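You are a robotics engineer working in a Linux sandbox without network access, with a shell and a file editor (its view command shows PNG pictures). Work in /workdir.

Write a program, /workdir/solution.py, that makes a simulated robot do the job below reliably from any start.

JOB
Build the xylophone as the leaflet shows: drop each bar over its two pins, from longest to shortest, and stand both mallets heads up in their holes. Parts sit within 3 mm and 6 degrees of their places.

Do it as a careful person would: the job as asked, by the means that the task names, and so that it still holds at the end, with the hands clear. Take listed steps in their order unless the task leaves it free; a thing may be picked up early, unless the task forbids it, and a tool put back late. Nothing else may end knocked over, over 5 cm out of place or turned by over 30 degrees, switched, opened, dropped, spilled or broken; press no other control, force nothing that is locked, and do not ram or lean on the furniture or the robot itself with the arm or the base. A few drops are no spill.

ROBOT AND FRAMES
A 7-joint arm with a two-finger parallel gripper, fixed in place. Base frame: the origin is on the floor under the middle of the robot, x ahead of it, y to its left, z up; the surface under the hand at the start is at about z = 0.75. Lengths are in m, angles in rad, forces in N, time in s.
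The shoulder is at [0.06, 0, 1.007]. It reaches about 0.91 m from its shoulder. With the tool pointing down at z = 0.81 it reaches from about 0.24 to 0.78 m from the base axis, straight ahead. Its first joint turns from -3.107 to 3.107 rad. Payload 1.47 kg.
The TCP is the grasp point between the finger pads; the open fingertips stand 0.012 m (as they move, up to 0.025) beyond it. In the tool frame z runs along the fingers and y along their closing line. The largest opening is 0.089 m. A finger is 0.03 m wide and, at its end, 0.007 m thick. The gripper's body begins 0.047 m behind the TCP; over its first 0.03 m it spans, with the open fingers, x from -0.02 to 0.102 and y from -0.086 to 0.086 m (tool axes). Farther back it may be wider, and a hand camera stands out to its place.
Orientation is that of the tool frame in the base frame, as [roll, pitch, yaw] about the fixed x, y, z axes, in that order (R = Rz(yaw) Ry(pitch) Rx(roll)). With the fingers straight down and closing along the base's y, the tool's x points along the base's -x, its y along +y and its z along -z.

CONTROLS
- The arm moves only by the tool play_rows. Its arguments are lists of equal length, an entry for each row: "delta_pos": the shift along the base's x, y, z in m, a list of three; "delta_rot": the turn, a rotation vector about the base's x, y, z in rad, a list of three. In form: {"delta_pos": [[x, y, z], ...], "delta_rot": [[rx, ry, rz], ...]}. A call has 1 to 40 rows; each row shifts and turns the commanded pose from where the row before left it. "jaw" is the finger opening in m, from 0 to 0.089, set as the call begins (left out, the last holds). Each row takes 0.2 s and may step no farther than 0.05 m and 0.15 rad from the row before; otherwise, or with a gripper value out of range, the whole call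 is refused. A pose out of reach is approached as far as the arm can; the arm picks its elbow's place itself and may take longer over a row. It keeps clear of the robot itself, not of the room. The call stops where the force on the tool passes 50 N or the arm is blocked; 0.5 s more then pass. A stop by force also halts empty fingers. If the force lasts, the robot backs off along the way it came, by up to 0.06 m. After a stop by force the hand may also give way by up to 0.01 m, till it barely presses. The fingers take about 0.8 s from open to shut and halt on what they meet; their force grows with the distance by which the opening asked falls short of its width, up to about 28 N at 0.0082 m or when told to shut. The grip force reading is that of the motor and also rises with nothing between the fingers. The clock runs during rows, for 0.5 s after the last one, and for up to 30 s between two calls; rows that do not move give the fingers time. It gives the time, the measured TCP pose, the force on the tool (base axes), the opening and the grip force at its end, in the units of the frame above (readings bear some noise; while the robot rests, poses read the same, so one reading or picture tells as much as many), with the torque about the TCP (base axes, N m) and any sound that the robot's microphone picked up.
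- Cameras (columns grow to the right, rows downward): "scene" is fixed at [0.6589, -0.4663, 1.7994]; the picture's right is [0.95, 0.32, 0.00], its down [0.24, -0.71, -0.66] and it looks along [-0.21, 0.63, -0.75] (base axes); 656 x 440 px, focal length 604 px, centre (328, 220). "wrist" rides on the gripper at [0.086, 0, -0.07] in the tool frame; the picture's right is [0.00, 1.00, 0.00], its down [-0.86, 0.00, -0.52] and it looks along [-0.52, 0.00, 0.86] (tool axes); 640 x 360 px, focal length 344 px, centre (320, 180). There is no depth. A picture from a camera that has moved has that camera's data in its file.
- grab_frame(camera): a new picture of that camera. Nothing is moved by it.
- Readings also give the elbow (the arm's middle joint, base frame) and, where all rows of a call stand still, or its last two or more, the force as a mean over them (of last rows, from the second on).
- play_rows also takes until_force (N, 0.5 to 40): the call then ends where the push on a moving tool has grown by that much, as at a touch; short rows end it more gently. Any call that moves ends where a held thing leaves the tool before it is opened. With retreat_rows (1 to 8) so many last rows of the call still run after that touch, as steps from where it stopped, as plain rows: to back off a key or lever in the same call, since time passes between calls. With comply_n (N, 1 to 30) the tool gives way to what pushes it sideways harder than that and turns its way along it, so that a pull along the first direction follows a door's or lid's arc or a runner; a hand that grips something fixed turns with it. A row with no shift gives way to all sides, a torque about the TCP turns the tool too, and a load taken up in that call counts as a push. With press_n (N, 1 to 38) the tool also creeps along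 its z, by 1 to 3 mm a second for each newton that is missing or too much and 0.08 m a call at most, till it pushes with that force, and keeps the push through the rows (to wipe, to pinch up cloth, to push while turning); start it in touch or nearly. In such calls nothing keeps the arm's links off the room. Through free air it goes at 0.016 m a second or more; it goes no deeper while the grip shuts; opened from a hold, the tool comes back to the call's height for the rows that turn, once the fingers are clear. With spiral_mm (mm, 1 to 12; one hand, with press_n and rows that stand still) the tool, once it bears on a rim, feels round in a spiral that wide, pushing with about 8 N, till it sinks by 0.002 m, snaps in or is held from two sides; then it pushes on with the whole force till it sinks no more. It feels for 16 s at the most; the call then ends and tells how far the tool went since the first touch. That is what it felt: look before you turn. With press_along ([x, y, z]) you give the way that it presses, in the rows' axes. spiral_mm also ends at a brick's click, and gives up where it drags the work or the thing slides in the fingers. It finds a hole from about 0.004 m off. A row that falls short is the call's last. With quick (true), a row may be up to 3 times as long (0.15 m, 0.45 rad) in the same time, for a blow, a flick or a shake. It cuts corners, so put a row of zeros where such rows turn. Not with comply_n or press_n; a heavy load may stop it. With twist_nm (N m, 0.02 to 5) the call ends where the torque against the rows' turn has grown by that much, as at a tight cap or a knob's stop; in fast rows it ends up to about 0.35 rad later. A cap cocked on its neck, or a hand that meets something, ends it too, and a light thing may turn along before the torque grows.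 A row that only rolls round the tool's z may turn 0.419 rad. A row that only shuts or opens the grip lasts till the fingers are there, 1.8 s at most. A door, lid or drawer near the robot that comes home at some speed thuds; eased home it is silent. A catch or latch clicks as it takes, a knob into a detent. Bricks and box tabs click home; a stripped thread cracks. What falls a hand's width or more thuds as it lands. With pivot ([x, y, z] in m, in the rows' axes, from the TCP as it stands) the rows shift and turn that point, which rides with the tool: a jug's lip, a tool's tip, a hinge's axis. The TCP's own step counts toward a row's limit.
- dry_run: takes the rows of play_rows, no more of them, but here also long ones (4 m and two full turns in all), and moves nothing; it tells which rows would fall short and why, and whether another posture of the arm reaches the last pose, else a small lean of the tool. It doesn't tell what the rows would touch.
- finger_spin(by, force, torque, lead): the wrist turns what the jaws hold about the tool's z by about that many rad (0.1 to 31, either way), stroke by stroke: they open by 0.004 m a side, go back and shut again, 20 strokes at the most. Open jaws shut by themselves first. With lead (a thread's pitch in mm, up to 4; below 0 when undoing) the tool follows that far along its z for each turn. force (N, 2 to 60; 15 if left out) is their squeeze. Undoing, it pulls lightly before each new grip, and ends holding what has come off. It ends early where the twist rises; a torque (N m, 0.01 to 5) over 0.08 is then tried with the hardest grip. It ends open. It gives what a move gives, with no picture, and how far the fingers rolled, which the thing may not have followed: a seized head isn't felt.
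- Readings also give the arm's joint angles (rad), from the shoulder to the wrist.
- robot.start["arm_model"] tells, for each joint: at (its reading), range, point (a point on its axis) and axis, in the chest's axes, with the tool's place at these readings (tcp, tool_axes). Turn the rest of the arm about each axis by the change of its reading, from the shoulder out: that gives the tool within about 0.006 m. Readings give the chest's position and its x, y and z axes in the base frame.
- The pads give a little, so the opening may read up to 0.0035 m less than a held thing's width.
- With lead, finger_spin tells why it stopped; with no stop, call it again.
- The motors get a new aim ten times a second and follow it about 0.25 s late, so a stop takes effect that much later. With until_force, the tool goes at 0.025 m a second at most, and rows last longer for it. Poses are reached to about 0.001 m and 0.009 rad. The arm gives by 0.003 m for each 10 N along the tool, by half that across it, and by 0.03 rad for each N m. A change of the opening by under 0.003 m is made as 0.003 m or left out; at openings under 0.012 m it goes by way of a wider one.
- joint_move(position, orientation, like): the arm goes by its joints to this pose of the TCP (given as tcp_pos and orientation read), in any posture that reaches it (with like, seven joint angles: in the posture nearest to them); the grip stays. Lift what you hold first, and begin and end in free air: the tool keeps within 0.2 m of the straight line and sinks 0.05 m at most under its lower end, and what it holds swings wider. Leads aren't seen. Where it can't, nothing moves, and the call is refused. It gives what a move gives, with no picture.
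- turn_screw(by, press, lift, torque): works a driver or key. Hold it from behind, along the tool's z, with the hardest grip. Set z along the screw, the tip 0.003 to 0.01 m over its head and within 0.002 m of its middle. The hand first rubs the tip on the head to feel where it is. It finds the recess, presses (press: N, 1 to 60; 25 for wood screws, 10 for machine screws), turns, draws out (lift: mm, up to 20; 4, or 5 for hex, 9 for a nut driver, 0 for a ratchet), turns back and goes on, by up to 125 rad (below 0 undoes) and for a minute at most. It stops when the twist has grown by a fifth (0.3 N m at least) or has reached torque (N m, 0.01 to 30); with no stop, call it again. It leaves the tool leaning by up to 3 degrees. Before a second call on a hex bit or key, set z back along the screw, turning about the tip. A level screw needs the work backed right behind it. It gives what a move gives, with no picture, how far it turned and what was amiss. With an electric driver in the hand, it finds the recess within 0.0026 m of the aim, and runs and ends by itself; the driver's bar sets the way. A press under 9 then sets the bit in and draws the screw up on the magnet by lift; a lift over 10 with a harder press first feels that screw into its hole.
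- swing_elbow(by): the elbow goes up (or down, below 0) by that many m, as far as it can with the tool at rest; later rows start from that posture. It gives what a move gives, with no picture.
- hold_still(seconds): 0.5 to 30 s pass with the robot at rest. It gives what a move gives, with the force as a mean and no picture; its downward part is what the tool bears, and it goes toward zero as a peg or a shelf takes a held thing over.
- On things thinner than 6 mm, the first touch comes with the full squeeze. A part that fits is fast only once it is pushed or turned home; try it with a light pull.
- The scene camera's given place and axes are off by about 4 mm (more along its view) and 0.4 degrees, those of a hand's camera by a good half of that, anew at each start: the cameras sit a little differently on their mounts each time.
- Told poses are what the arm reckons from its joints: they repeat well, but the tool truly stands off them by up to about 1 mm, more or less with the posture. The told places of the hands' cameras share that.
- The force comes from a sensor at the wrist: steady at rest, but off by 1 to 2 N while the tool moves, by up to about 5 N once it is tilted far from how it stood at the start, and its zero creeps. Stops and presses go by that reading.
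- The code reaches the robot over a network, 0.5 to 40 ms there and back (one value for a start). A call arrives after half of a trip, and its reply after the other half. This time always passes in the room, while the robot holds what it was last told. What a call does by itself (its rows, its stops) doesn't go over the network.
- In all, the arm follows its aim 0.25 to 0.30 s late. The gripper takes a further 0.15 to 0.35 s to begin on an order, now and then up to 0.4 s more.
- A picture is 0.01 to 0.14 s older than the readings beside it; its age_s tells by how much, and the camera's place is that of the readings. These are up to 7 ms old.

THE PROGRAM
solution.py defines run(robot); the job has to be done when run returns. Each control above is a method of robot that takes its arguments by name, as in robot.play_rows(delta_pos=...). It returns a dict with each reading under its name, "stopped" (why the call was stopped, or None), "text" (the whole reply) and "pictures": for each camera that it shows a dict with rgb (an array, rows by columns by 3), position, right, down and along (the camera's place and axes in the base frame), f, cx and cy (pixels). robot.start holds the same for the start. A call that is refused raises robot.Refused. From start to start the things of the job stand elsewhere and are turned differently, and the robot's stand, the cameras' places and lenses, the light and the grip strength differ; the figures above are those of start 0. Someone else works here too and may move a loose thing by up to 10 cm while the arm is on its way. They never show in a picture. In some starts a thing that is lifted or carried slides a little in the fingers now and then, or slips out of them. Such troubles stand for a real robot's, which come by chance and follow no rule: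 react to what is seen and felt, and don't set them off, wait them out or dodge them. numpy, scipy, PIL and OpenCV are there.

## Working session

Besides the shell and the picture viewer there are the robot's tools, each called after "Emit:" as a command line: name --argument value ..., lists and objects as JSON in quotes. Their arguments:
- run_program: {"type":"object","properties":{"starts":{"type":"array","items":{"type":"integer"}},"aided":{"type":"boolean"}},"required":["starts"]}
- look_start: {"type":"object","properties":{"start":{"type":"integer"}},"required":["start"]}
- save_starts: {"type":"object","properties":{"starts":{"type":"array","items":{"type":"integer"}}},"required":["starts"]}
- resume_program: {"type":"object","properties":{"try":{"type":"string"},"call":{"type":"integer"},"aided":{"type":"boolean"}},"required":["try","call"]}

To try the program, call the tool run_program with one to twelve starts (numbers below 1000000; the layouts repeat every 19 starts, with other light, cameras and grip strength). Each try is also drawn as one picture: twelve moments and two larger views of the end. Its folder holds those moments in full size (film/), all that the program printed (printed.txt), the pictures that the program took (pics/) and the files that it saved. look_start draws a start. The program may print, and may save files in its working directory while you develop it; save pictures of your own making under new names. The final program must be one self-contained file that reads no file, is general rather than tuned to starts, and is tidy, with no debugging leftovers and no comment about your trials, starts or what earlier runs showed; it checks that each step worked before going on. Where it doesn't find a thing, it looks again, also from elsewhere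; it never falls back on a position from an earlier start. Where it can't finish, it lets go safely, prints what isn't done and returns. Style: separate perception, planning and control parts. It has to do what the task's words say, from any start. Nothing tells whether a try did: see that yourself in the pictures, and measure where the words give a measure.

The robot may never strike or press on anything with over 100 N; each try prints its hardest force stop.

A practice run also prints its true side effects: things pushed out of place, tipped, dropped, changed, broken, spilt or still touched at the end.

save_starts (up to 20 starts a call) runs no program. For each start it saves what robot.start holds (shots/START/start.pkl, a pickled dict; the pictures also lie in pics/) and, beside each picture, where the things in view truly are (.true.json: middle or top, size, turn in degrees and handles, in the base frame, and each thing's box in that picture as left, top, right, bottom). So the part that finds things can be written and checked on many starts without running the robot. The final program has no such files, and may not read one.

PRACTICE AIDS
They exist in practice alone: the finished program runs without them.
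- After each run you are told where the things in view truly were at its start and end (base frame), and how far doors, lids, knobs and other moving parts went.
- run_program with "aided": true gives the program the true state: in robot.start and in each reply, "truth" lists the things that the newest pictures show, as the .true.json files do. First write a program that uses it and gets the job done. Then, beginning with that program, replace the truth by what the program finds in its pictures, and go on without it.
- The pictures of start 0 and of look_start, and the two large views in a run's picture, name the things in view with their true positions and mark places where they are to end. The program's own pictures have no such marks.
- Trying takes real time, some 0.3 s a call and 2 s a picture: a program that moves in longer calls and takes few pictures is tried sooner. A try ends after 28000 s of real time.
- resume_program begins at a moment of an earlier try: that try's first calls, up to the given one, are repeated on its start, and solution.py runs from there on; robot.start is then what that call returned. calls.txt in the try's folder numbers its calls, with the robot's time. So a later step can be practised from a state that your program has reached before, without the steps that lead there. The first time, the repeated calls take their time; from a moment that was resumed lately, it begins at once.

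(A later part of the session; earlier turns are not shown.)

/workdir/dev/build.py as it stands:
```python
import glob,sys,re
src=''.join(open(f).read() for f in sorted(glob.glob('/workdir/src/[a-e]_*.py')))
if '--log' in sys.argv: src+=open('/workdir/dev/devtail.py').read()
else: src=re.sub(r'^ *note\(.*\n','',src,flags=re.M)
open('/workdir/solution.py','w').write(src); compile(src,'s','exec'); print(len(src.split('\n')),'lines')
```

```bash
cd /workdir; cat src/e_job.py; cat dev/lib.py
```

```text
# =============================================================================
# The job
# =============================================================================

SAFE_Z = 1.05           # the hand passes over everything on the table
CARRY_Z = 0.875         # a bar in the hand passes over the pins
ATTEMPTS = 6


class Workshop:
    """Finds the frame and the loose parts, and remembers where they were last seen."""

    def __init__(self, arm):
        self.arm, self.reach = arm, arm.reach
        self.frame = None
        self.bars = {}
        self.mallets = []
        self.seated = []
        self.standing = []

    @property
    def travel_z(self):
        return SAFE_Z if self.standing else CARRY_Z + 0.01

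    def built(self):
        """The solids of the bars and mallets that are in their places."""
        return ([box for bar in self.seated for box in solids_at(bar, self.frame @ FRAME.seat(bar))]
                + [box for k in self.standing for box in solids_at(MALLET, self.frame @ FRAME.stand(k))])

    def obstacles(self, but=None):
        """The solids of all that is known, except the loose part that lies at the pose `but`."""
        loose = list(self.bars.items()) + [(MALLET, pose) for pose in self.mallets]
        return (solids_at(FRAME, self.frame) + self.built()
                + [box for model, pose in loose if pose is not but for box in solids_at(model, pose)])

    def look_at(self, target, distance, aside=0.0, lowest=0.0):
        tool = look_pose(self.reach, target, distance, aside, max(lowest, CARRY_Z))
        if tool is None:
            return None
        self.arm.travel(tool, max(lowest, self.travel_z), **self.open_hand())
        return self.arm.picture()

    def open_hand(self):
        return {} if self.arm.holds() else {"jaw": Hand.OPEN}

    def survey(self, targets):
        """Looks at each target from a safe height; yields the target and the view."""
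        seen = []
        for target in targets:
            target = np.r_[target[:2], LYING_Z]
            if all(np.linalg.norm(target - other) > 0.08 for other in seen):
                seen.append(target)
                view = self.look_at(target, 0.3, lowest=SAFE_Z)
                if view is not None:
                    yield target, view

    def all_around(self, middle):
        """Targets that cover what the arm can reach, from a bearing outward."""
        for swing in (0, 0.45, -0.45, 0.9, -0.9, 1.35, -1.35):
            for radius in (0.42, 0.68):
                if abs(middle + swing) < 2.6:
                    yield self.reach.shoulder + radius * turn((middle + swing) * Z)[:, 0]

    # ---- the frame ----

    def frame_in(self, view, centre, radius, least):
        fits = [fit_frame(guess, [view]) for guess in frame_guesses(view, centre, radius, self.seated)]
        shares = [self.frame_support(pose, view) for pose in fits]
        return fits[int(np.argmax(shares))] if max(shares, default=0) > least else None

    def frame_support(self, pose, view):
        known = view.screens
        view.screens = known + [box.grown(0.002) for bar in self.seated
                                for box in solids_at(bar, pose @ FRAME.seat(bar))]
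        share = support(FRAME, pose, [view])["all"]
        view.screens = known
        return share

    def frame_hints(self):
        if self.frame is not None:
            yield self.frame.t
        for _ in range(2):
            pose = self.frame_in(self.arm.picture("scene"), self.reach.shoulder, 0.9, 0.4)
            if pose is not None:
                yield pose.t
            yield from itertools.islice(self.all_around(self.reach.bearing(self.arm.pose.t)), 2, 3)
        yield from self.all_around(0.6)

    def find_frame(self):
        for target, view in self.survey(self.frame_hints()):
            pose = self.frame_in(view, target, 0.4, 0.62)
            if pose is not None:
                self.frame = pose
                return
        raise Setback("the frame isn't to be seen")

    def calibrate(self):
        """Learns how the wrist camera sits, from the frame seen with the hand turned three ways."""
        target, views = self.frame.place(0.045 * Z), []
        for swing, pitch, distance in ((0, 0.5, 0.26), (1.5, 0, 0.26), (1.5, 0, 0.17), (-1.5, 0, 0.26)):
            tool = looking_at(target, self.reach.bearing(target) + swing, pitch, distance)
            self.arm.travel(self.reach.raised(tool, CARRY_Z), self.travel_z)
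            views.append(self.arm.picture())
        frame, mount_error = calibrate_mount(self.frame, views)
        if min(self.frame_support(frame, view) for view in views) < 0.5:
            raise Setback("the views of the frame don't agree")
        self.frame, self.arm.mount_error = frame, mount_error

    def track_frame(self, view, load=()):
        """Refines the frame's pose from a near view; tells whether it still stands there."""
        known = view.screens
        view.screens = known + [box.grown(0.002) for box in self.built() + list(load)]
        pose = fit_pose(FRAME, self.frame, [view], (0.0015, 0.0015, 0.0006, 0.002, 0.002, 0.006),
                        (6, 4, 3, 2, 2), anchor=level(self.frame))
        there = support(FRAME, pose, [view])["all"] > 0.45
        note("track", self.frame.offset(pose), support(FRAME, pose, [view]))
        view.screens = known
        if there:
            self.frame = pose
        return there

    # ---- loose parts ----

    def note_parts(self, view, target):
        """Remembers the loose parts that a view from high up shows."""
        holes = find_holes(view, target, 0.3)
        for bar in BARS:
            for pair in hole_pairs(view, holes, bar) if bar not in self.seated else []:
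                pose, share = fit_bar(bar, pose_from_holes(pair), [view])
                if share > 0.6:
                    self.bars[bar] = pose
                    break
        for pose in mallets_in(view, target, 0.3):
            self.note_mallet(pose)

    def note_mallet(self, pose):
        middle = -MALLET.LENGTH / 2 * X
        self.mallets = [pose] + [other for other in self.mallets
                                 if np.linalg.norm(other.place(middle) - pose.place(middle)) > 0.03]

    def part_hints(self, model, last_seen):
        """Where to look for a part: where it was, where the scene camera shows its like, all around."""
        yield from last_seen
        for _ in range(2):
            scene = self.arm.picture("scene")
            if model is MALLET:
                yield from (pose.place(-MALLET.LENGTH / 2 * X) for pose in mallet_guesses(scene, self.frame.t, 0.65, 0.003)[:3])
            else:
                yield from (pose.t for pose in bar_guesses(scene, model, self.frame.t, 0.65)[:2])
            yield self.frame.t
        yield from (pose.t for pose in list(self.bars.values()) + self.mallets)
        yield from self.all_around(self.reach.bearing(self.frame.t))

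    def locate(self, model, last_seen):
        """The exact pose of a loose part; what is near it is noted too."""
        pose = self.measure(model)
        surveys = self.survey(self.part_hints(model, last_seen))
        while pose is None:
            target, view = next(surveys, (None, None))
            if view is None:
                raise Setback("it isn't to be seen")
            self.note_parts(view, target)
            pose = self.measure(model)
        return pose

    def measure(self, model):
        """Looks from two sides at where the part was last seen, and forgets it if it has gone."""
        if model is MALLET:
            if not self.mallets:
                return None
            self.mallets.sort(key=lambda pose: np.linalg.norm(pose.t - self.arm.pose.t))
            target = self.mallets.pop(0).place(-MALLET.LENGTH / 2 * X)
        elif model in self.bars:
            target = self.bars.pop(model).t
        else:
            return None
        views, sightings = [], []
        for aside in (0.05, -0.05, 0.05, -0.05):
            view = self.look_at(target, 0.24, aside)
            if view is None:
                return None
            sighting = mallets_in(view, target, 0.22) if model is MALLET else find_holes(view, target, 0.22)
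            places = ([pose.place(-MALLET.LENGTH / 2 * X) for pose in sighting] if model is MALLET
                      else [pair.mean(0) for pair in hole_pairs(view, sighting, model)])
            note("measure", model.name, places)
            if not places:
                return None
            target = places[0]
            views, sightings = views[-1:] + [view], sightings[-1:] + [sighting]
            pose = self.pair_up(model, views, sightings) if len(views) == 2 else None
            if pose is not None:
                return pose
        return None

    def pair_up(self, model, views, sightings):
        if model is MALLET:
            pose = mallet_from_two_views(views, sightings)
            if pose is not None:
                self.note_mallet(pose)
            return pose
        found = {bar: bar_from_two_views(bar, views, sightings) for bar in BARS if bar not in self.seated}
        self.bars.update({bar: pose for bar, pose in found.items() if pose is not None})
        return found[model]


class Builder:
    """Takes the parts one by one to their places and checks each."""

    def __init__(self, robot):
        self.arm = Arm(robot)
        self.reach = self.arm.reach
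        self.shop = Workshop(self.arm)
        self.in_hand = None
        self.last_seen = []
        self.tried = []

    def build(self):
        """Does the steps in their order; gives the names of those that aren't done."""
        steps = ([("finding the frame", self.get_ready, None)]
                 + [(bar.name, self.lay_bar, bar) for bar in BARS]
                 + [(f"mallet {socket + 1}", self.stand_mallet, socket) for socket in (0, 1)])
        for done, (name, step, part) in enumerate(steps):
            if not self.persist(name, step, part):
                return [name for name, _, _ in steps[done:]]
        return []

    def persist(self, name, step, part):
        self.last_seen, self.tried = [], []
        for _ in range(ATTEMPTS):
            try:
                step(part)
                print(f"{name}: done")
                return True
            except (Setback, self.arm.robot.Refused) as setback:
                print(f"{name}: {setback}")
                self.last_seen.insert(0, self.arm.pose.t)
                self.free_hand()
        return False

    def get_ready(self, _):
        self.shop.find_frame()
        self.shop.calibrate()

    # ---- taking and putting down ----

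    def take(self, model, pose, grasp, width):
        """Grips a loose part and lifts it."""
        arm = self.arm
        self.last_seen = [pose.t]
        if grasp is None:
            raise Setback("there is no way to grip it")
        note("grasp", model.name, pose, np.degrees(tool_angles(grasp.tool.R)), grasp.jaw, grasp.tool.t)
        arm.travel(backed_off(grasp.tool), self.shop.travel_z, jaw=grasp.jaw)
        view = arm.picture()
        now = fit_pose(model, pose, [view], (0.002, 0.002, 0.0005, 0.01, 0.01, 0.02), (5, 4, 3, 2))
        note("pre", pose.offset(now), support(model, now, [view]))
        if support(model, now, [view])["all"] < 0.5:
            raise Setback("it has been moved")
        tool = now @ pose.inverse() @ grasp.tool
        self.tried.append(tool)
        touched = arm.feel(backed_off(tool, 0.02), step=0.005) or arm.feel(tool, step=0.002)
        if touched:
            note("touched", arm.pose.local(tool.t))
            if arm.pose.local(tool.t)[2] > 0.0045:
                arm.play([backed_off(arm.aim, 0.02)])
                raise Setback("a finger met something")
            arm.move(arm.aim.shifted(0.0006 * Z))
        arm.grip(width)
        in_hand = arm.pose.inverse() @ now
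        centre = np.mean([box.pose.t for box in model.solids[:1]], axis=0)
        square = Pose(axes_along(in_hand.R[:, 0] * (1, 0, 1), -Z), (0, 0, 0))
        self.in_hand = square.shifted(in_hand.place(centre) * (1, 0, 1) - square.place(centre))
        note("gripped", arm.jaw, in_hand.offset(self.in_hand))
        self.shop.bars.pop(model, None)
        self.shop.mallets = [other for other in self.shop.mallets if other is not pose]
        arm.move(arm.aim.shifted(0.02 * Z), step=0.01)

    def free_hand(self):
        """Lays what the hand holds on a bare spot, and takes the hand up."""
        arm = self.arm
        for _ in range(3):
            try:
                if arm.holds():
                    self.lay_down()
                elif arm.pose.t[2] < CARRY_Z:
                    arm.release(0.005)
                arm.rise(self.shop.travel_z)
                return
            except (Setback, arm.robot.Refused) as setback:
                print(f"putting down: {setback}")

    def lay_down(self):
        arm, shop = self.arm, self.shop
        is_bar = arm.load_width == Bar.WIDTH
        middle = self.in_hand.nudged(np.r_[0 if is_bar else -MALLET.LENGTH / 2, 0, 0, 0, 0, 0])
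        arm.rise(shop.travel_z if is_bar else SAFE_Z)
        places = clear_places(arm.picture("scene"), shop.frame, self.last_seen[-1])
        options = [(rank, [place.nudged(np.r_[0, 0, Bar.THICKNESS, 0, 0, flip]) @ middle.inverse()])
                   for rank, place in enumerate(places) for flip in (0, np.pi)]
        tool = self.reach.best((rank, tools, tools[0]) for rank, tools in options)
        if tool is None:
            raise Setback("there is no bare spot")
        arm.travel(tool.shifted(0.06 * Z), shop.travel_z if is_bar else SAFE_Z)
        arm.feel(tool.shifted(-0.006 * Z), force=2.5, step=0.002)
        arm.release(0.015)
        self.last_seen = [tool.t]

    # ---- bars ----

    def lay_bar(self, bar):
        arm, shop = self.arm, self.shop
        pose = shop.locate(bar, self.last_seen)
        self.take(bar, pose, plan_bar_grasp(self.reach, bar, pose, shop.obstacles(but=pose), self.tried), bar.WIDTH)
        if abs(arm.jaw - bar.WIDTH) > 0.0012:
            raise Setback("it sits askew in the fingers")
        self.lower_bar(bar)
        arm.release(0.005)
        arm.move(arm.aim.shifted(0.02 * Z), step=0.01)
        arm.rise(arm.aim.t[2] + 0.07)
        view = arm.picture()
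        shop.track_frame(view, solids_at(bar, shop.frame @ FRAME.seat(bar)))
        if not bar_is_seated(bar, shop.frame, view):
            raise Setback("it doesn't lie on its seat")
        shop.seated.append(bar)

    def lower_bar(self, bar):
        """Lines the holes up over the pins and lowers the bar till it rests on the felt."""
        arm, shop = self.arm, self.shop
        pin_height = FRAME.PIN_TOP - FRAME.FELT_TOP
        for attempt in range(ATTEMPTS):
            goal = plan_bar_place(self.reach, shop.frame @ FRAME.seat(bar), self.in_hand, shop.obstacles())
            if goal is None:
                raise Setback("its pins are out of reach")
            seat = shop.frame.inverse() @ goal
            hover = (goal @ self.in_hand.inverse()).shifted((pin_height + 0.012) * Z)
            arm.travel(hover, CARRY_Z if np.linalg.norm(hover.t - arm.aim.t) > 0.03 else 0)
            view = arm.picture()
            held = held_bar(bar, arm.pose @ self.in_hand, view, arm.pose)
            if held is None:
                raise Setback("it has shifted too far in the fingers")
            note("held", (arm.pose @ self.in_hand).offset(held), support(bar, held, [view]))
            self.in_hand = arm.pose.inverse() @ held
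            if not shop.track_frame(view, solids_at(bar, held)):
                shop.find_frame()
                continue
            tool = shop.frame @ seat @ self.in_hand.inverse()
            arm.feel(tool.shifted((pin_height + 0.005) * Z), tool.shifted(-0.003 * Z), force=4 + 2 * attempt)
            short = arm.pose.t[2] - tool.t[2]
            note("lowered", short, arm.pose.t - tool.t, arm.reading["contact_force"])
            if short < 0.004:
                return
            arm.move(arm.aim.shifted((pin_height + 0.012 - short) * Z), step=0.01)
        raise Setback("it doesn't go over its pins")

    # ---- mallets ----

    def stand_mallet(self, socket):
        arm, shop = self.arm, self.shop
        pose = shop.locate(MALLET, self.last_seen)
        grasp = plan_mallet_grasp(self.reach, pose, shop.obstacles(but=pose), self.tried)
        self.take(MALLET, pose, grasp, 2 * MALLET.SHAFT_RADIUS)
        self.lower_mallet(socket)
        arm.release(0.02)
        arm.move(backed_off(arm.aim, 0.07), step=0.015)
        view = arm.picture()
        shop.track_frame(view, solids_at(MALLET, shop.frame @ FRAME.stand(socket)))
        view.screens += solids_at(FRAME, shop.frame)[:1]
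        stands = mallet_stands(socket, shop.frame, view)
        arm.rise(SAFE_Z)
        if not stands:
            raise Setback("it doesn't stand in its hole")
        shop.standing.append(socket)

    def lower_mallet(self, socket):
        """Stands the mallet upright over the socket and lowers it to the bottom."""
        arm, shop = self.arm, self.shop
        depth, stand = FRAME.SOCKET_DEPTH, None
        for attempt in range(ATTEMPTS):
            if stand is None:
                goal = plan_mallet_place(self.reach, shop.frame @ FRAME.stand(socket), self.in_hand, shop.obstacles())
                if goal is None:
                    raise Setback("its hole is out of reach")
                stand = shop.frame.inverse() @ goal
                note("stand", np.degrees(tool_angles((goal @ self.in_hand.inverse()).R)))
                arm.travel((goal @ self.in_hand.inverse()).shifted((depth + 0.04) * Z),
                           SAFE_Z if shop.standing else 0.97)
                self.see_mallet(arm.picture())
            arm.move((shop.frame @ stand @ self.in_hand.inverse()).shifted((depth + 0.012) * Z), step=0.015)
            view = arm.picture()
            held = self.see_mallet(view)
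            if not shop.track_frame(view, solids_at(MALLET, held)):
                shop.find_frame()
                stand = None
                continue
            tool = shop.frame @ stand @ self.in_hand.inverse()
            arm.feel(tool.shifted((depth + 0.005) * Z), tool.shifted(-0.004 * Z), force=3 + attempt)
            short = arm.pose.t[2] - tool.t[2]
            note("lowered", short, arm.pose.t - tool.t, arm.reading["contact_force"])
            if short < 0.006:
                return
            if short > depth - 0.006:
                view = arm.picture()
                tip_z = shop.frame.place(FRAME.sockets[socket])[2]
                self.in_hand = arm.pose.inverse() @ with_tip_at_height(self.see_mallet(view), view, tip_z)
            arm.move(arm.aim.shifted((depth + 0.01 - short) * Z), step=0.01)
        raise Setback("it doesn't go into its hole")

    def see_mallet(self, view):
        held = held_mallet(self.arm.pose @ self.in_hand, view, self.arm.pose)
        if held is None:
            raise Setback("it has shifted too far in the fingers")
        note("held", (self.arm.pose @ self.in_hand).offset(held), support(MALLET, held, [view]))
        self.in_hand = self.arm.pose.inverse() @ held
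        return held


def run(robot):
    builder = Builder(robot)
    undone = builder.build()
    print("Not done: " + ", ".join(undone) if undone else "The xylophone is built.")
import glob, pickle, json, sys, os, time
src=''.join(open(f).read() for f in sorted(glob.glob('/workdir/src/[a-e]_*.py')))
exec(compile(src,'sol','exec'),globals())
np.set_printoptions(precision=4,suppress=True,linewidth=170,legacy='1.25')
def toolpose(r): return Pose(Rotation.from_euler('xyz',r['orientation']).as_matrix(),r['tcp_pos'])
def logviews(path,mount=Pose()):
    out=[]
    for tag,r,st in pickle.load(open(path,'rb')):
        if 'wrist' in r['pictures']:
            out.append(View(r['pictures']['wrist'],[b.grown(0.002).at(toolpose(st)) for b in Hand.fingers(st['grip_width'])],mount)); out[-1].tool=toolpose(st)
    return out
def draw(view,items,sc=2):
    im=cv2.resize(view.image[:,:,::-1].astype(np.uint8),None,fx=sc,fy=sc,interpolation=cv2.INTER_CUBIC)
    for model,pose in items:
        m=match_edges(view,model,pose,2)
        for p,ok in zip(view.project(pose.place(m.point)),m.found&(abs(m.miss)<1)):
            cv2.circle(im,tuple(np.round((p+.5)*sc-.5).astype(int).tolist()),1,(0,255,0) if ok else (0,0,255),-1)
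    return im
def rd(d): return {k:round(float(v),2) for k,v in sorted(d.items())}
def desc(p): return f'{p.t} yaw {np.degrees(heading(p.R[:,0])):.2f} tilt {np.degrees(p.tilt):.2f}'
def truth(s,cam='scene'): return json.load(open(f'/workdir/shots/{s}/pics/000_{cam}.true.json'))['things']
def start(s): return pickle.load(open(f'/workdir/shots/{s}/start.pkl','rb'))
```

```bash
cd /workdir; python3 dev/build.py --log
```

```text
1582 lines
```

Emit:
run_program --starts '[0]'

```text
start 0: the program ran to its end; ended at 382 s after 219 calls; force stops 0; side effects: none; picture: runs/007_start0/film.png
truly, at the start (base frame, m): xylophone frame middle [0.311, 0.376, 0.782], turned -72.0 degrees; red bar middle [0.151, 0.646, 0.771], turned -49.0 degrees; orange bar middle [0.569, 0.206, 0.771], turned -45.0 degrees; yellow bar middle [0.081, 0.726, 0.771], turned -49.0 degrees; green bar middle [0.644, 0.131, 0.771], turned -45.0 degrees; teal bar middle [0.186, 0.606, 0.771], turned -49.0 degrees; blue bar middle [0.532, 0.244, 0.771], turned -45.0 degrees; purple bar middle [0.116, 0.686, 0.771], turned -49.0 degrees; pink bar middle [0.606, 0.169, 0.771], turned -45.0 degrees; mallet middle [0.039, 0.587, 0.774], turned 41.0 degrees; mallet middle [0.499, 0.103, 0.774], turned 45.0 degrees; bar board middle [0.112, 0.647, 0.762], turned -49.0 degrees
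truly, at the end (base frame, m): xylophone frame middle [0.311, 0.376, 0.782], turned -72.0 degrees; red bar middle [0.262, 0.528, 0.801], turned -72.0 degrees; orange bar middle [0.275, 0.491, 0.801], turned -72.0 degrees; yellow bar middle [0.287, 0.453, 0.801], turned -72.0 degrees; green bar middle [0.299, 0.415, 0.801], turned -72.0 degrees; teal bar middle [0.312, 0.376, 0.801], turned -72.0 degrees; blue bar middle [0.324, 0.339, 0.801], turned -72.0 degrees; purple bar middle [0.336, 0.3, 0.801], turned -72.0 degrees; pink bar middle [0.348, 0.262, 0.801], turned -72.0 degrees; mallet middle [0.39, 0.219, 0.847], turned -61.0 degrees; mallet middle [0.34, 0.202, 0.847], turned -91.0 degrees; bar board middle [0.568, 0.168, 0.762], turned -45.0 degrees
truly, parts that move: window handle turns from 0 (shut) to 90 (open) degrees: 0 at the start, 0 to 0 on the way, 0 at the end
74]]
   #166/p61 grasp pink bar [0.6064 0.1681 0.7770 yaw -135.2 pitch -0.3 roll 0.5] [44.7944, 0.2796, -0.5452] 0.0400 [0.6006, 0.1625, 0.791]
   #168/p62 pre mm[-0.1, -0.2, -0.4] deg[-0.0, 0.0, 0.1] all=1.00 end=1.00 hole=1.00 side=1.00
   #171/p62 gripped 0.0281 mm[0.0, 0.1, 0.0] deg[0.2, 0.0, -0.2]
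   #174/p63 held mm[-0.4, 0.2, -6.9] deg[0.0, -5.2, -0.1] all=1.00 end=1.00 hole=1.00 side=1.00
   #174/p63 track mm[-0.0, 0.0, -0.1] deg[0.0, 0.0, -0.0] all=0.98 block=1.00 pin=1.00 socket=1.00
   #175/p63 lowered 0.0000 [-0.0001, -0.0002, 0.0] [0.2, 0.0, 0.3]
   #179/p64 track mm[0.4, 0.2, 0.4] deg[-0.0, -0.1, 0.0] all=0.98 block=1.00 felt=0.75 pin=0.95 socket=1.00
pink bar: done
   #181/p65 measure mallet [[0.4988, 0.1025, 0.7737]]
   #183/p66 measure mallet [[0.4982, 0.103, 0.7729]]
   #183/p66 grasp mallet [0.4384 0.1629 0.7738 yaw 135.0 pitch 0.1 roll -0.0] [134.9572, 45.945, -0.0] 0.0260 [0.5081, 0.0932, 0.7868]
   #185/p67 pre mm[0.5, -0.0, 0.2] deg[-0.0, 0.2, 0.1] all=0.97 shaft=1.00 tip=1.00
   #188/p67 gripped 0.0100 mm[0.0, -0.3, -0.0] deg[0.1, -0.0, 0.1]
   #189/p67 stand [-82.2328, -44.0493, -0.0102]
   #192/p68 held mm[0.7, -0.2, 0.0] deg[-0.0, -0.0, 0.1] all=1.00 shaft=1.00 tip=1.00
   #194/p69 held mm[-0.3, -0.1, -0.1] deg[0.0, -0.0, -0.1] all=0.98 shaft=0.97 tip=1.00
   #194/p69 track mm[-1.2, -0.9, -0.0] deg[-0.0, -0.0, 0.1] all=1.00 block=1.00 pin=1.00 socket=1.00
   #195/p69 lowered -0.0006 [0.0001, -0.0002, -0.0006] [-0.3, 0.2, 0.3]
   #198/p70 track mm[-0.4, 0.1, -0.0] deg[-0.0, -0.0, 0.1] all=1.00 block=1.00 pin=1.00 socket=1.00
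mallet 1: done
   #201/p71 measure mallet [[0.0401, 0.587, 0.7741]]
   #203/p72 measure mallet [[0.0399, 0.5871, 0.7735]]
   #203/p72 grasp mallet [-0.0161 0.6510 0.7741 yaw 131.3 pitch 0.3 roll 0.0] [131.2772, 46.1037, -0.0] 0.0260 [0.0489, 0.5769, 0.7868]
   #205/p73 pre mm[1.0, 0.6, 0.2] deg[-0.0, 0.2, 0.1] all=0.98 shaft=1.00 tip=1.00
   #208/p73 gripped 0.0100 mm[-0.0, -0.8, 0.0] deg[-0.0, -0.0, -0.0]
   #209/p73 stand [-52.072, -43.8179, -0.0219]
   #212/p74 held mm[0.0, -0.3, 0.1] deg[0.0, 0.0, -0.0] all=0.96 shaft=0.95 tip=1.00
   #214/p75 held mm[-0.3, -0.0, -0.0] deg[-0.0, 0.0, 0.0] all=0.94 shaft=0.93 tip=1.00
   #214/p75 track mm[0.3, -0.1, -0.2] deg[-0.0, 0.0, -0.1] all=0.97 block=1.00 pin=0.96 socket=1.00
   #215/p75 lowered 0.0002 [0.0009, -0.0003, 0.0002] [-0.1, 0.3, 0.9]
   #218/p76 track mm[0.3, 0.1, 0.1] deg[0.0, -0.0, 0.0] all=0.97 block=1.00 pin=0.92
mallet 2: done
The xylophone is built.
```

View /workdir/runs/007_start0/film.png

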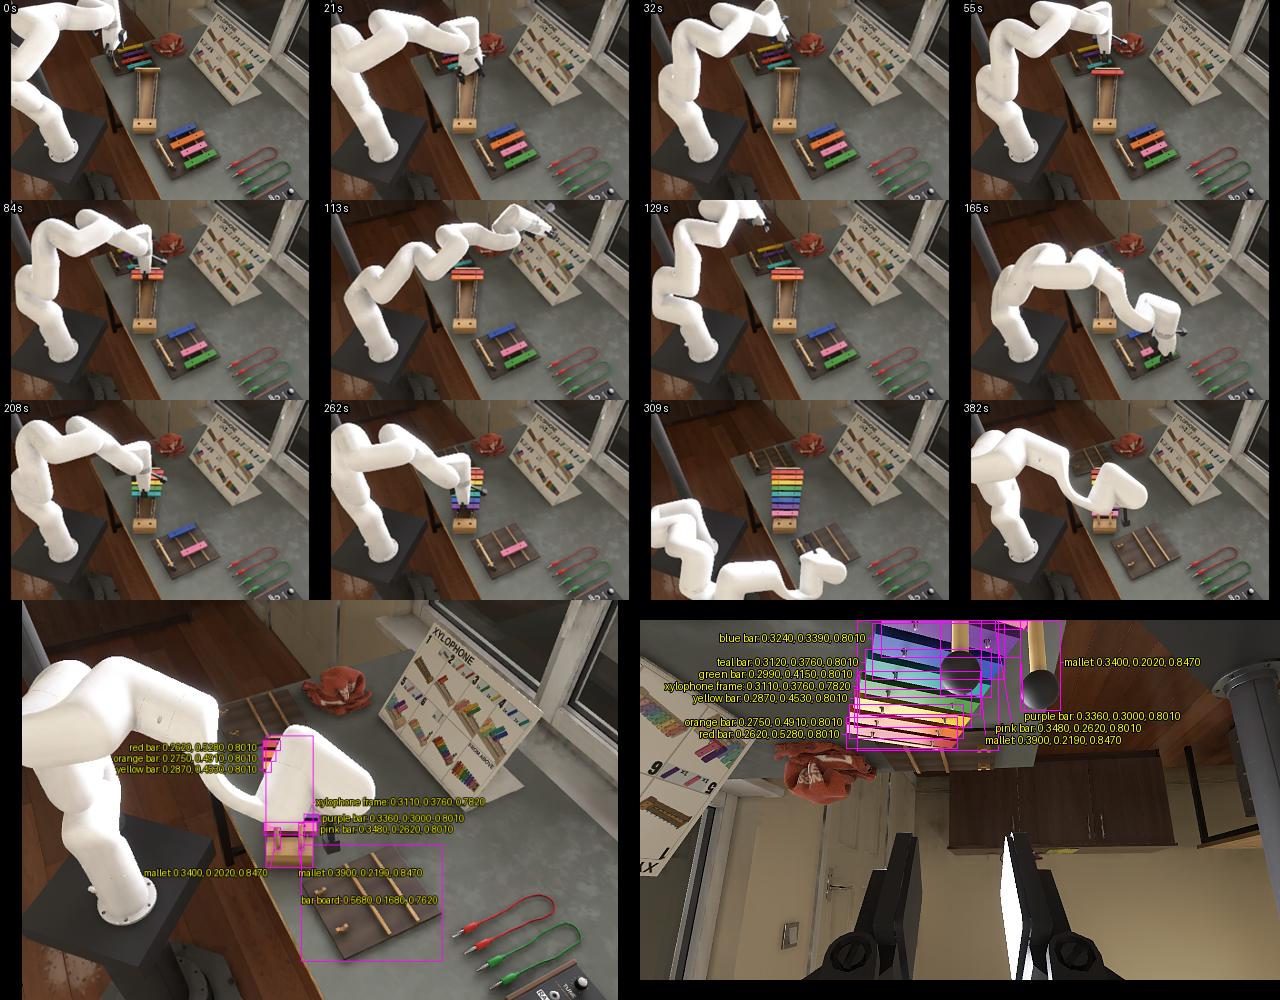

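```bash
cd /workdir; ls runs runs/007_start0; cat runs/007_start0/printed.txt
```

```text
runs:
002_start1
003_start0
004_start0
005_start0
007_start0

runs/007_start0:
calls.txt
film
film.png
log.pkl
pics
printed.txt
solution.py
finding the frame: done
   #16/p9 measure red bar [[0.1518, 0.6454, 0.774]]
   #18/p10 measure red bar [[0.1506, 0.6455, 0.774]]
   #18/p10 grasp red bar [0.1512 0.6458 0.7766 yaw 41.2 pitch -0.1 roll -0.8] [41.2242, -0.0525, -0.836] 0.0400 [0.145, 0.6406, 0.7906]
   #20/p11 pre mm[0.0, -0.3, -0.2] deg[0.0, -0.2, -0.0] all=0.99 end=1.00 hole=0.97 side=1.00
   #23/p11 gripped 0.0281 mm[-0.0, 0.7, 0.0] deg[0.3, -0.0, 0.1]
   #26/p12 held mm[-0.1, -0.4, -0.1] deg[0.0, 0.2, -0.2] all=0.98 hole=0.95 side=1.00
   #26/p12 track mm[-0.0, -0.2, 0.2] deg[-0.0, 0.1, 0.0] all=0.90 felt=0.88 pin=0.85 plate=0.95
   #27/p12 lowered -0.0003 [0.0002, -0.0007, -0.0003] [-0.3, -0.2, 0.2]
   #31/p13 track mm[-0.1, -0.0, 0.0] deg[-0.0, 0.0, -0.0] all=0.87 felt=0.88 pin=0.74 plate=0.98
red bar: done
   #36/p16 measure orange bar [[0.5685, 0.2051, 0.774], [0.5637, 0.2184, 0.774], [0.5551, 0.2099, 0.774]]
   #38/p17 measure orange bar [[0.5684, 0.2063, 0.774], [0.5822, 0.1989, 0.774], [0.5739, 0.1907, 0.774]]
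   #38/p17 grasp orange bar [0.5688 0.2057 0.7768 yaw -135.1 pitch -0.0 roll 0.6] [44.8852, 0.0304, -0.6399] 0.0400 [0.563, 0.2002, 0.7908]
   #40/p18 pre mm[0.2, 0.3, -0.2] deg[-0.0, 0.1, -0.0] all=1.00 end=1.00 hole=1.00 side=1.00
   #43/p18 gripped 0.0281 mm[0.0, -0.5, 0.0] deg[-0.2, 0.0, 0.1]
   #46/p19 held mm[-0.3, 0.5, -0.5] deg[-0.0, -0.2, -0.1] all=0.97 hole=0.95 side=1.00
   #46/p19 track mm[0.4, -0.0, -0.0] deg[-0.0, -0.0, -0.1] all=0.90 felt=0.90 pin=0.91 plate=0.91
   #47/p19 lowered 0.0030 [0.0004, 0.0006, 0.003] [-0.2, -0.5, 0.5]
   #51/p20 track mm[-0.4, 0.2, 0.1] deg[0.0, 0.0, 0.0] all=0.89 felt=0.88 pin=0.80 plate=1.00
orange bar: done
   #53/p21 measure yellow bar [[0.2534, 0.3787, 0.774], [0.2985, 0.4063, 0.774], [0.257, 0.371, 0.774]]
   #55/p22 measure yellow bar [[0.3563, 0.3957, 0.774], [0.2731, 0.3375, 0.774], [0.3541, 0.4051, 0.774]]
   #57/p23 measure yellow bar [[0.3482, 0.4128, 0.774], [0.3612, 0.3649, 0.774], [0.3547, 0.3887, 0.774]]
   #59/p24 measure yellow bar [[0.2828, 0.4354, 0.774], [0.3072, 0.3233, 0.774], [0.2792, 0.4529, 0.774]]
   #64/p27 measure yellow bar [[0.2764, 0.3131, 0.774], [0.3606, 0.3668, 0.774], [0.3577, 0.3773, 0.774]]
   #66/p28 measure yellow bar [[0.3743, 0.3266, 0.774], [0.3098, 0.3534, 0.774], [0.3536, 0.2238, 0.774]]
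   #68/p29 measure yellow bar [[0.3444, 0.3825, 0.774], [0.3553, 0.3865, 0.774], [0.353, 0.3948, 0.774]]
   #70/p30 measure yellow bar [[0.3498, 0.3976, 0.774], [0.3503, 0.3703, 0.774], [0.3685, 0.3037, 0.774]]
   #79/p35 measure yellow bar [[0.0821, 0.7249, 0.774], [0.0923, 0.7181, 0.774], [0.0853, 0.7118, 0.774]]
   #81/p36 measure yellow bar [[0.0812, 0.7251, 0.774], [0.0862, 0.7121, 0.774], [0.0616, 0.7503, 0.774]]
   #81/p36 grasp yellow bar [0.0816 0.7253 0.7766 yaw 41.2 pitch -0.2 roll -0.0] [41.2213, 8.3824, -0.0458] 0.0400 [0.0738, 0.7185, 0.7926]
   #83/p37 pre mm[-0.3, 0.1, -0.0] deg[-0.0, -0.3, -0.0] all=1.00 end=1.00 hole=1.00 side=1.00
   #86/p37 gripped 0.0281 mm[0.0, -0.9, 0.0] deg[-0.2, 0.0, 0.1]
   #89/p38 held mm[-1.2, -0.3, 0.0] deg[0.0, 0.1, -0.1] all=1.00 hole=1.00 side=1.00
   #89/p38 track mm[0.3, -0.3, -0.2] deg[0.0, -0.0, 0.0] all=0.92 felt=0.93 pin=1.00 plate=0.84
   #90/p38 lowered 0.0020 [0.0007, 0.0, 0.002] [0.0, 0.0, -0.1]
   #94/p39 track mm[-0.2, 0.3, 0.1] deg[-0.0, 0.0, -0.1] all=0.87 felt=0.86 pin=0.77 plate=0.97
yellow bar: done
   #96/p40 measure green bar [[0.6435, 0.1303, 0.774]]
   #98/p41 measure green bar [[0.6434, 0.1314, 0.774]]
   #98/p41 grasp green bar [0.6437 0.1308 0.7766 yaw -135.1 pitch -0.2 roll 0.6] [44.883, 0.1732, -0.555] 0.0400 [0.6379, 0.1252, 0.7906]
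   #100/p42 pre mm[-0.1, 0.2, -0.0] deg[-0.0, -0.1, 0.0] all=1.00 end=1.00 hole=1.00 side=1.00
   #103/p42 gripped 0.0281 mm[-0.0, 0.2, -0.0] deg[-0.3, 0.0, 0.2]
   #106/p43 held mm[0.0, 0.4, 0.2] deg[-0.0, -0.2, -0.1] all=0.99 hole=0.97 side=1.00
   #106/p43 track mm[0.5, -0.0, -0.2] deg[0.0, -0.0, -0.0] all=0.86 felt=0.81 pin=0.95 plate=0.85
   #107/p43 lowered 0.0038 [-0.0001, 0.0004, 0.0038] [-0.2, -0.8, 0.5]
   #111/p44 track mm[-0.7, 0.3, 0.3] deg[0.0, 0.1, 0.1] all=0.88 block=1.00 felt=0.86 pin=0.78 plate=1.00
green bar: done
   #113/p45 measure teal bar [[0.1864, 0.6054, 0.774]]
   #115/p46 measure teal bar [[0.1857, 0.6058, 0.774]]
   #115/p46 grasp teal bar [0.1861 0.6057 0.7763 yaw -138.8 pitch 0.0 roll 0.1] [41.2234, -0.0152, -0.0768] 0.0400 [0.18, 0.6004, 0.7903]
   #117/p47 pre mm[-0.3, 0.4, -0.0] deg[-0.0, 0.1, -0.0] all=1.00 end=1.00 hole=1.00 side=1.00
   #120/p47 gripped 0.0281 mm[0.0, -0.3, -0.0] deg[0.1, -0.0, 0.2]
   #123/p48 held mm[0.0, 0.2, 0.2] deg[-0.0, -0.1, -0.1] all=1.00 hole=1.00 side=1.00
   #123/p48 track mm[0.3, -0.1, -0.0] deg[-0.0, -0.0, -0.0] all=0.87 block=1.00 felt=0.81 pin=0.93
   #124/p48 lowered 0.0040 [0.0004, 0.0, 0.004] [0.0, -0.8, 0.8]
   #128/p49 track mm[0.1, -0.2, -0.2] deg[0.0, -0.0, 0.1] all=0.88 block=1.00 felt=0.85 pin=0.76 plate=1.00 socket=1.00
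teal bar: done
   #130/p50 measure blue bar [[0.5316, 0.2427, 0.774]]
   #132/p51 measure blue bar [[0.5314, 0.2438, 0.774]]
   #132/p51 grasp blue bar [0.5317 0.2433 0.7765 yaw -135.1 pitch -0.1 roll 0.1] [44.8758, 0.1467, -0.0914] 0.0400 [0.526, 0.2376, 0.7905]
   #134/p52 pre mm[0.5, 0.3, -0.3] deg[0.0, -0.0, -0.1] all=1.00 end=1.00 hole=1.00 side=1.00
   #137/p52 gripped 0.0281 mm[-0.0, -0.3, 0.0] deg[-0.2, -0.0, -0.3]
   #140/p53 held mm[-0.7, 0.5, -4.3] deg[-0.0, -2.9, -0.1] all=1.00 end=1.00 hole=1.00 side=1.00
   #140/p53 track mm[0.0, -0.4, -0.2] deg[-0.0, 0.1, 0.1] all=0.85 block=1.00 felt=0.66 pin=0.84 socket=1.00
   #141/p53 lowered 0.0003 [0.0004, 0.0009, 0.0003] [0.1, 0.0, 0.4]
   #145/p54 track mm[0.1, 0.5, 0.5] deg[-0.0, -0.0, -0.1] all=0.90 block=0.99 felt=0.85 pin=0.77 socket=1.00
blue bar: done
   #147/p55 measure purple bar [[0.1172, 0.685, 0.774]]
   #149/p56 measure purple bar [[0.1171, 0.6852, 0.774]]
   #149/p56 grasp purple bar [0.1172 0.6851 0.7752 yaw -138.8 pitch 0.1 roll -0.7] [41.2109, -0.1173, 0.6618] 0.0400 [0.1113, 0.6797, 0.7892]
   #151/p57 pre mm[0.8, -0.6, 0.5] deg[0.0, -0.1, 0.0] all=1.00 end=1.00 hole=1.00 side=1.00
   #154/p57 gripped 0.0281 mm[-0.0, 0.1, -0.0] deg[-0.1, 0.0, 0.1]
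   #157/p58 held mm[-0.4, 0.0, 0.5] deg[-0.0, 0.1, -0.0] all=0.97 end=1.00 hole=0.95 side=1.00
   #157/p58 track mm[-0.3, -0.2, -0.3] deg[0.0, 0.0, 0.0] all=0.96 block=1.00 felt=0.80 pin=0.88 socket=1.00
   #158/p58 lowered 0.0037 [0.0005, 0.0005, 0.0037] [-0.3, -0.6, 0.6]
   #162/p59 track mm[0.0, 0.2, 0.1] deg[-0.0, -0.0, 0.0] all=0.96 block=1.00 felt=0.89 pin=0.88 socket=1.00
purple bar: done
   #164/p60 measure pink bar [[0.606, 0.1674, 0.774]]
   #166/p61 measure pink bar [[0.6062, 0.1688, 0.774]]
   #166/p61 grasp pink bar [0.6064 0.1681 0.7770 yaw -135.2 pitch -0.3 roll 0.5] [44.7944, 0.2796, -0.5452] 0.0400 [0.6006, 0.1625, 0.791]
   #168/p62 pre mm[-0.1, -0.2, -0.4] deg[-0.0, 0.0, 0.1] all=1.00 end=1.00 hole=1.00 side=1.00
   #171/p62 gripped 0.0281 mm[0.0, 0.1, 0.0] deg[0.2, 0.0, -0.2]
   #174/p63 held mm[-0.4, 0.2, -6.9] deg[0.0, -5.2, -0.1] all=1.00 end=1.00 hole=1.00 side=1.00
   #174/p63 track mm[-0.0, 0.0, -0.1] deg[0.0, 0.0, -0.0] all=0.98 block=1.00 pin=1.00 socket=1.00
   #175/p63 lowered 0.0000 [-0.0001, -0.0002, 0.0] [0.2, 0.0, 0.3]
   #179/p64 track mm[0.4, 0.2, 0.4] deg[-0.0, -0.1, 0.0] all=0.98 block=1.00 felt=0.75 pin=0.95 socket=1.00
pink bar: done
   #181/p65 measure mallet [[0.4988, 0.1025, 0.7737]]
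   #183/p66 measure mallet [[0.4982, 0.103, 0.7729]]
   #183/p66 grasp mallet [0.4384 0.1629 0.7738 yaw 135.0 pitch 0.1 roll -0.0] [134.9572, 45.945, -0.0] 0.0260 [0.5081, 0.0932, 0.7868]
   #185/p67 pre mm[0.5, -0.0, 0.2] deg[-0.0, 0.2, 0.1] all=0.97 shaft=1.00 tip=1.00
   #188/p67 gripped 0.0100 mm[0.0, -0.3, -0.0] deg[0.1, -0.0, 0.1]
   #189/p67 stand [-82.2328, -44.0493, -0.0102]
   #192/p68 held mm[0.7, -0.2, 0.0] deg[-0.0, -0.0, 0.1] all=1.00 shaft=1.00 tip=1.00
   #194/p69 held mm[-0.3, -0.1, -0.1] deg[0.0, -0.0, -0.1] all=0.98 shaft=0.97 tip=1.00
   #194/p69 track mm[-1.2, -0.9, -0.0] deg[-0.0, -0.0, 0.1] all=1.00 block=1.00 pin=1.00 socket=1.00
   #195/p69 lowered -0.0006 [0.0001, -0.0002, -0.0006] [-0.3, 0.2, 0.3]
   #198/p70 track mm[-0.4, 0.1, -0.0] deg[-0.0, -0.0, 0.1] all=1.00 block=1.00 pin=1.00 socket=1.00
mallet 1: done
   #201/p71 measure mallet [[0.0401, 0.587, 0.7741]]
   #203/p72 measure mallet [[0.0399, 0.5871, 0.7735]]
   #203/p72 grasp mallet [-0.0161 0.6510 0.7741 yaw 131.3 pitch 0.3 roll 0.0] [131.2772, 46.1037, -0.0] 0.0260 [0.0489, 0.5769, 0.7868]
   #205/p73 pre mm[1.0, 0.6, 0.2] deg[-0.0, 0.2, 0.1] all=0.98 shaft=1.00 tip=1.00
   #208/p73 gripped 0.0100 mm[-0.0, -0.8, 0.0] deg[-0.0, -0.0, -0.0]
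   #209/p73 stand [-52.072, -43.8179, -0.0219]
   #212/p74 held mm[0.0, -0.3, 0.1] deg[0.0, 0.0, -0.0] all=0.96 shaft=0.95 tip=1.00
   #214/p75 held mm[-0.3, -0.0, -0.0] deg[-0.0, 0.0, 0.0] all=0.94 shaft=0.93 tip=1.00
   #214/p75 track mm[0.3, -0.1, -0.2] deg[-0.0, 0.0, -0.1] all=0.97 block=1.00 pin=0.96 socket=1.00
   #215/p75 lowered 0.0002 [0.0009, -0.0003, 0.0002] [-0.1, 0.3, 0.9]
   #218/p76 track mm[0.3, 0.1, 0.1] deg[0.0, -0.0, 0.0] all=0.97 block=1.00 pin=0.92
mallet 2: done
The xylophone is built.
```

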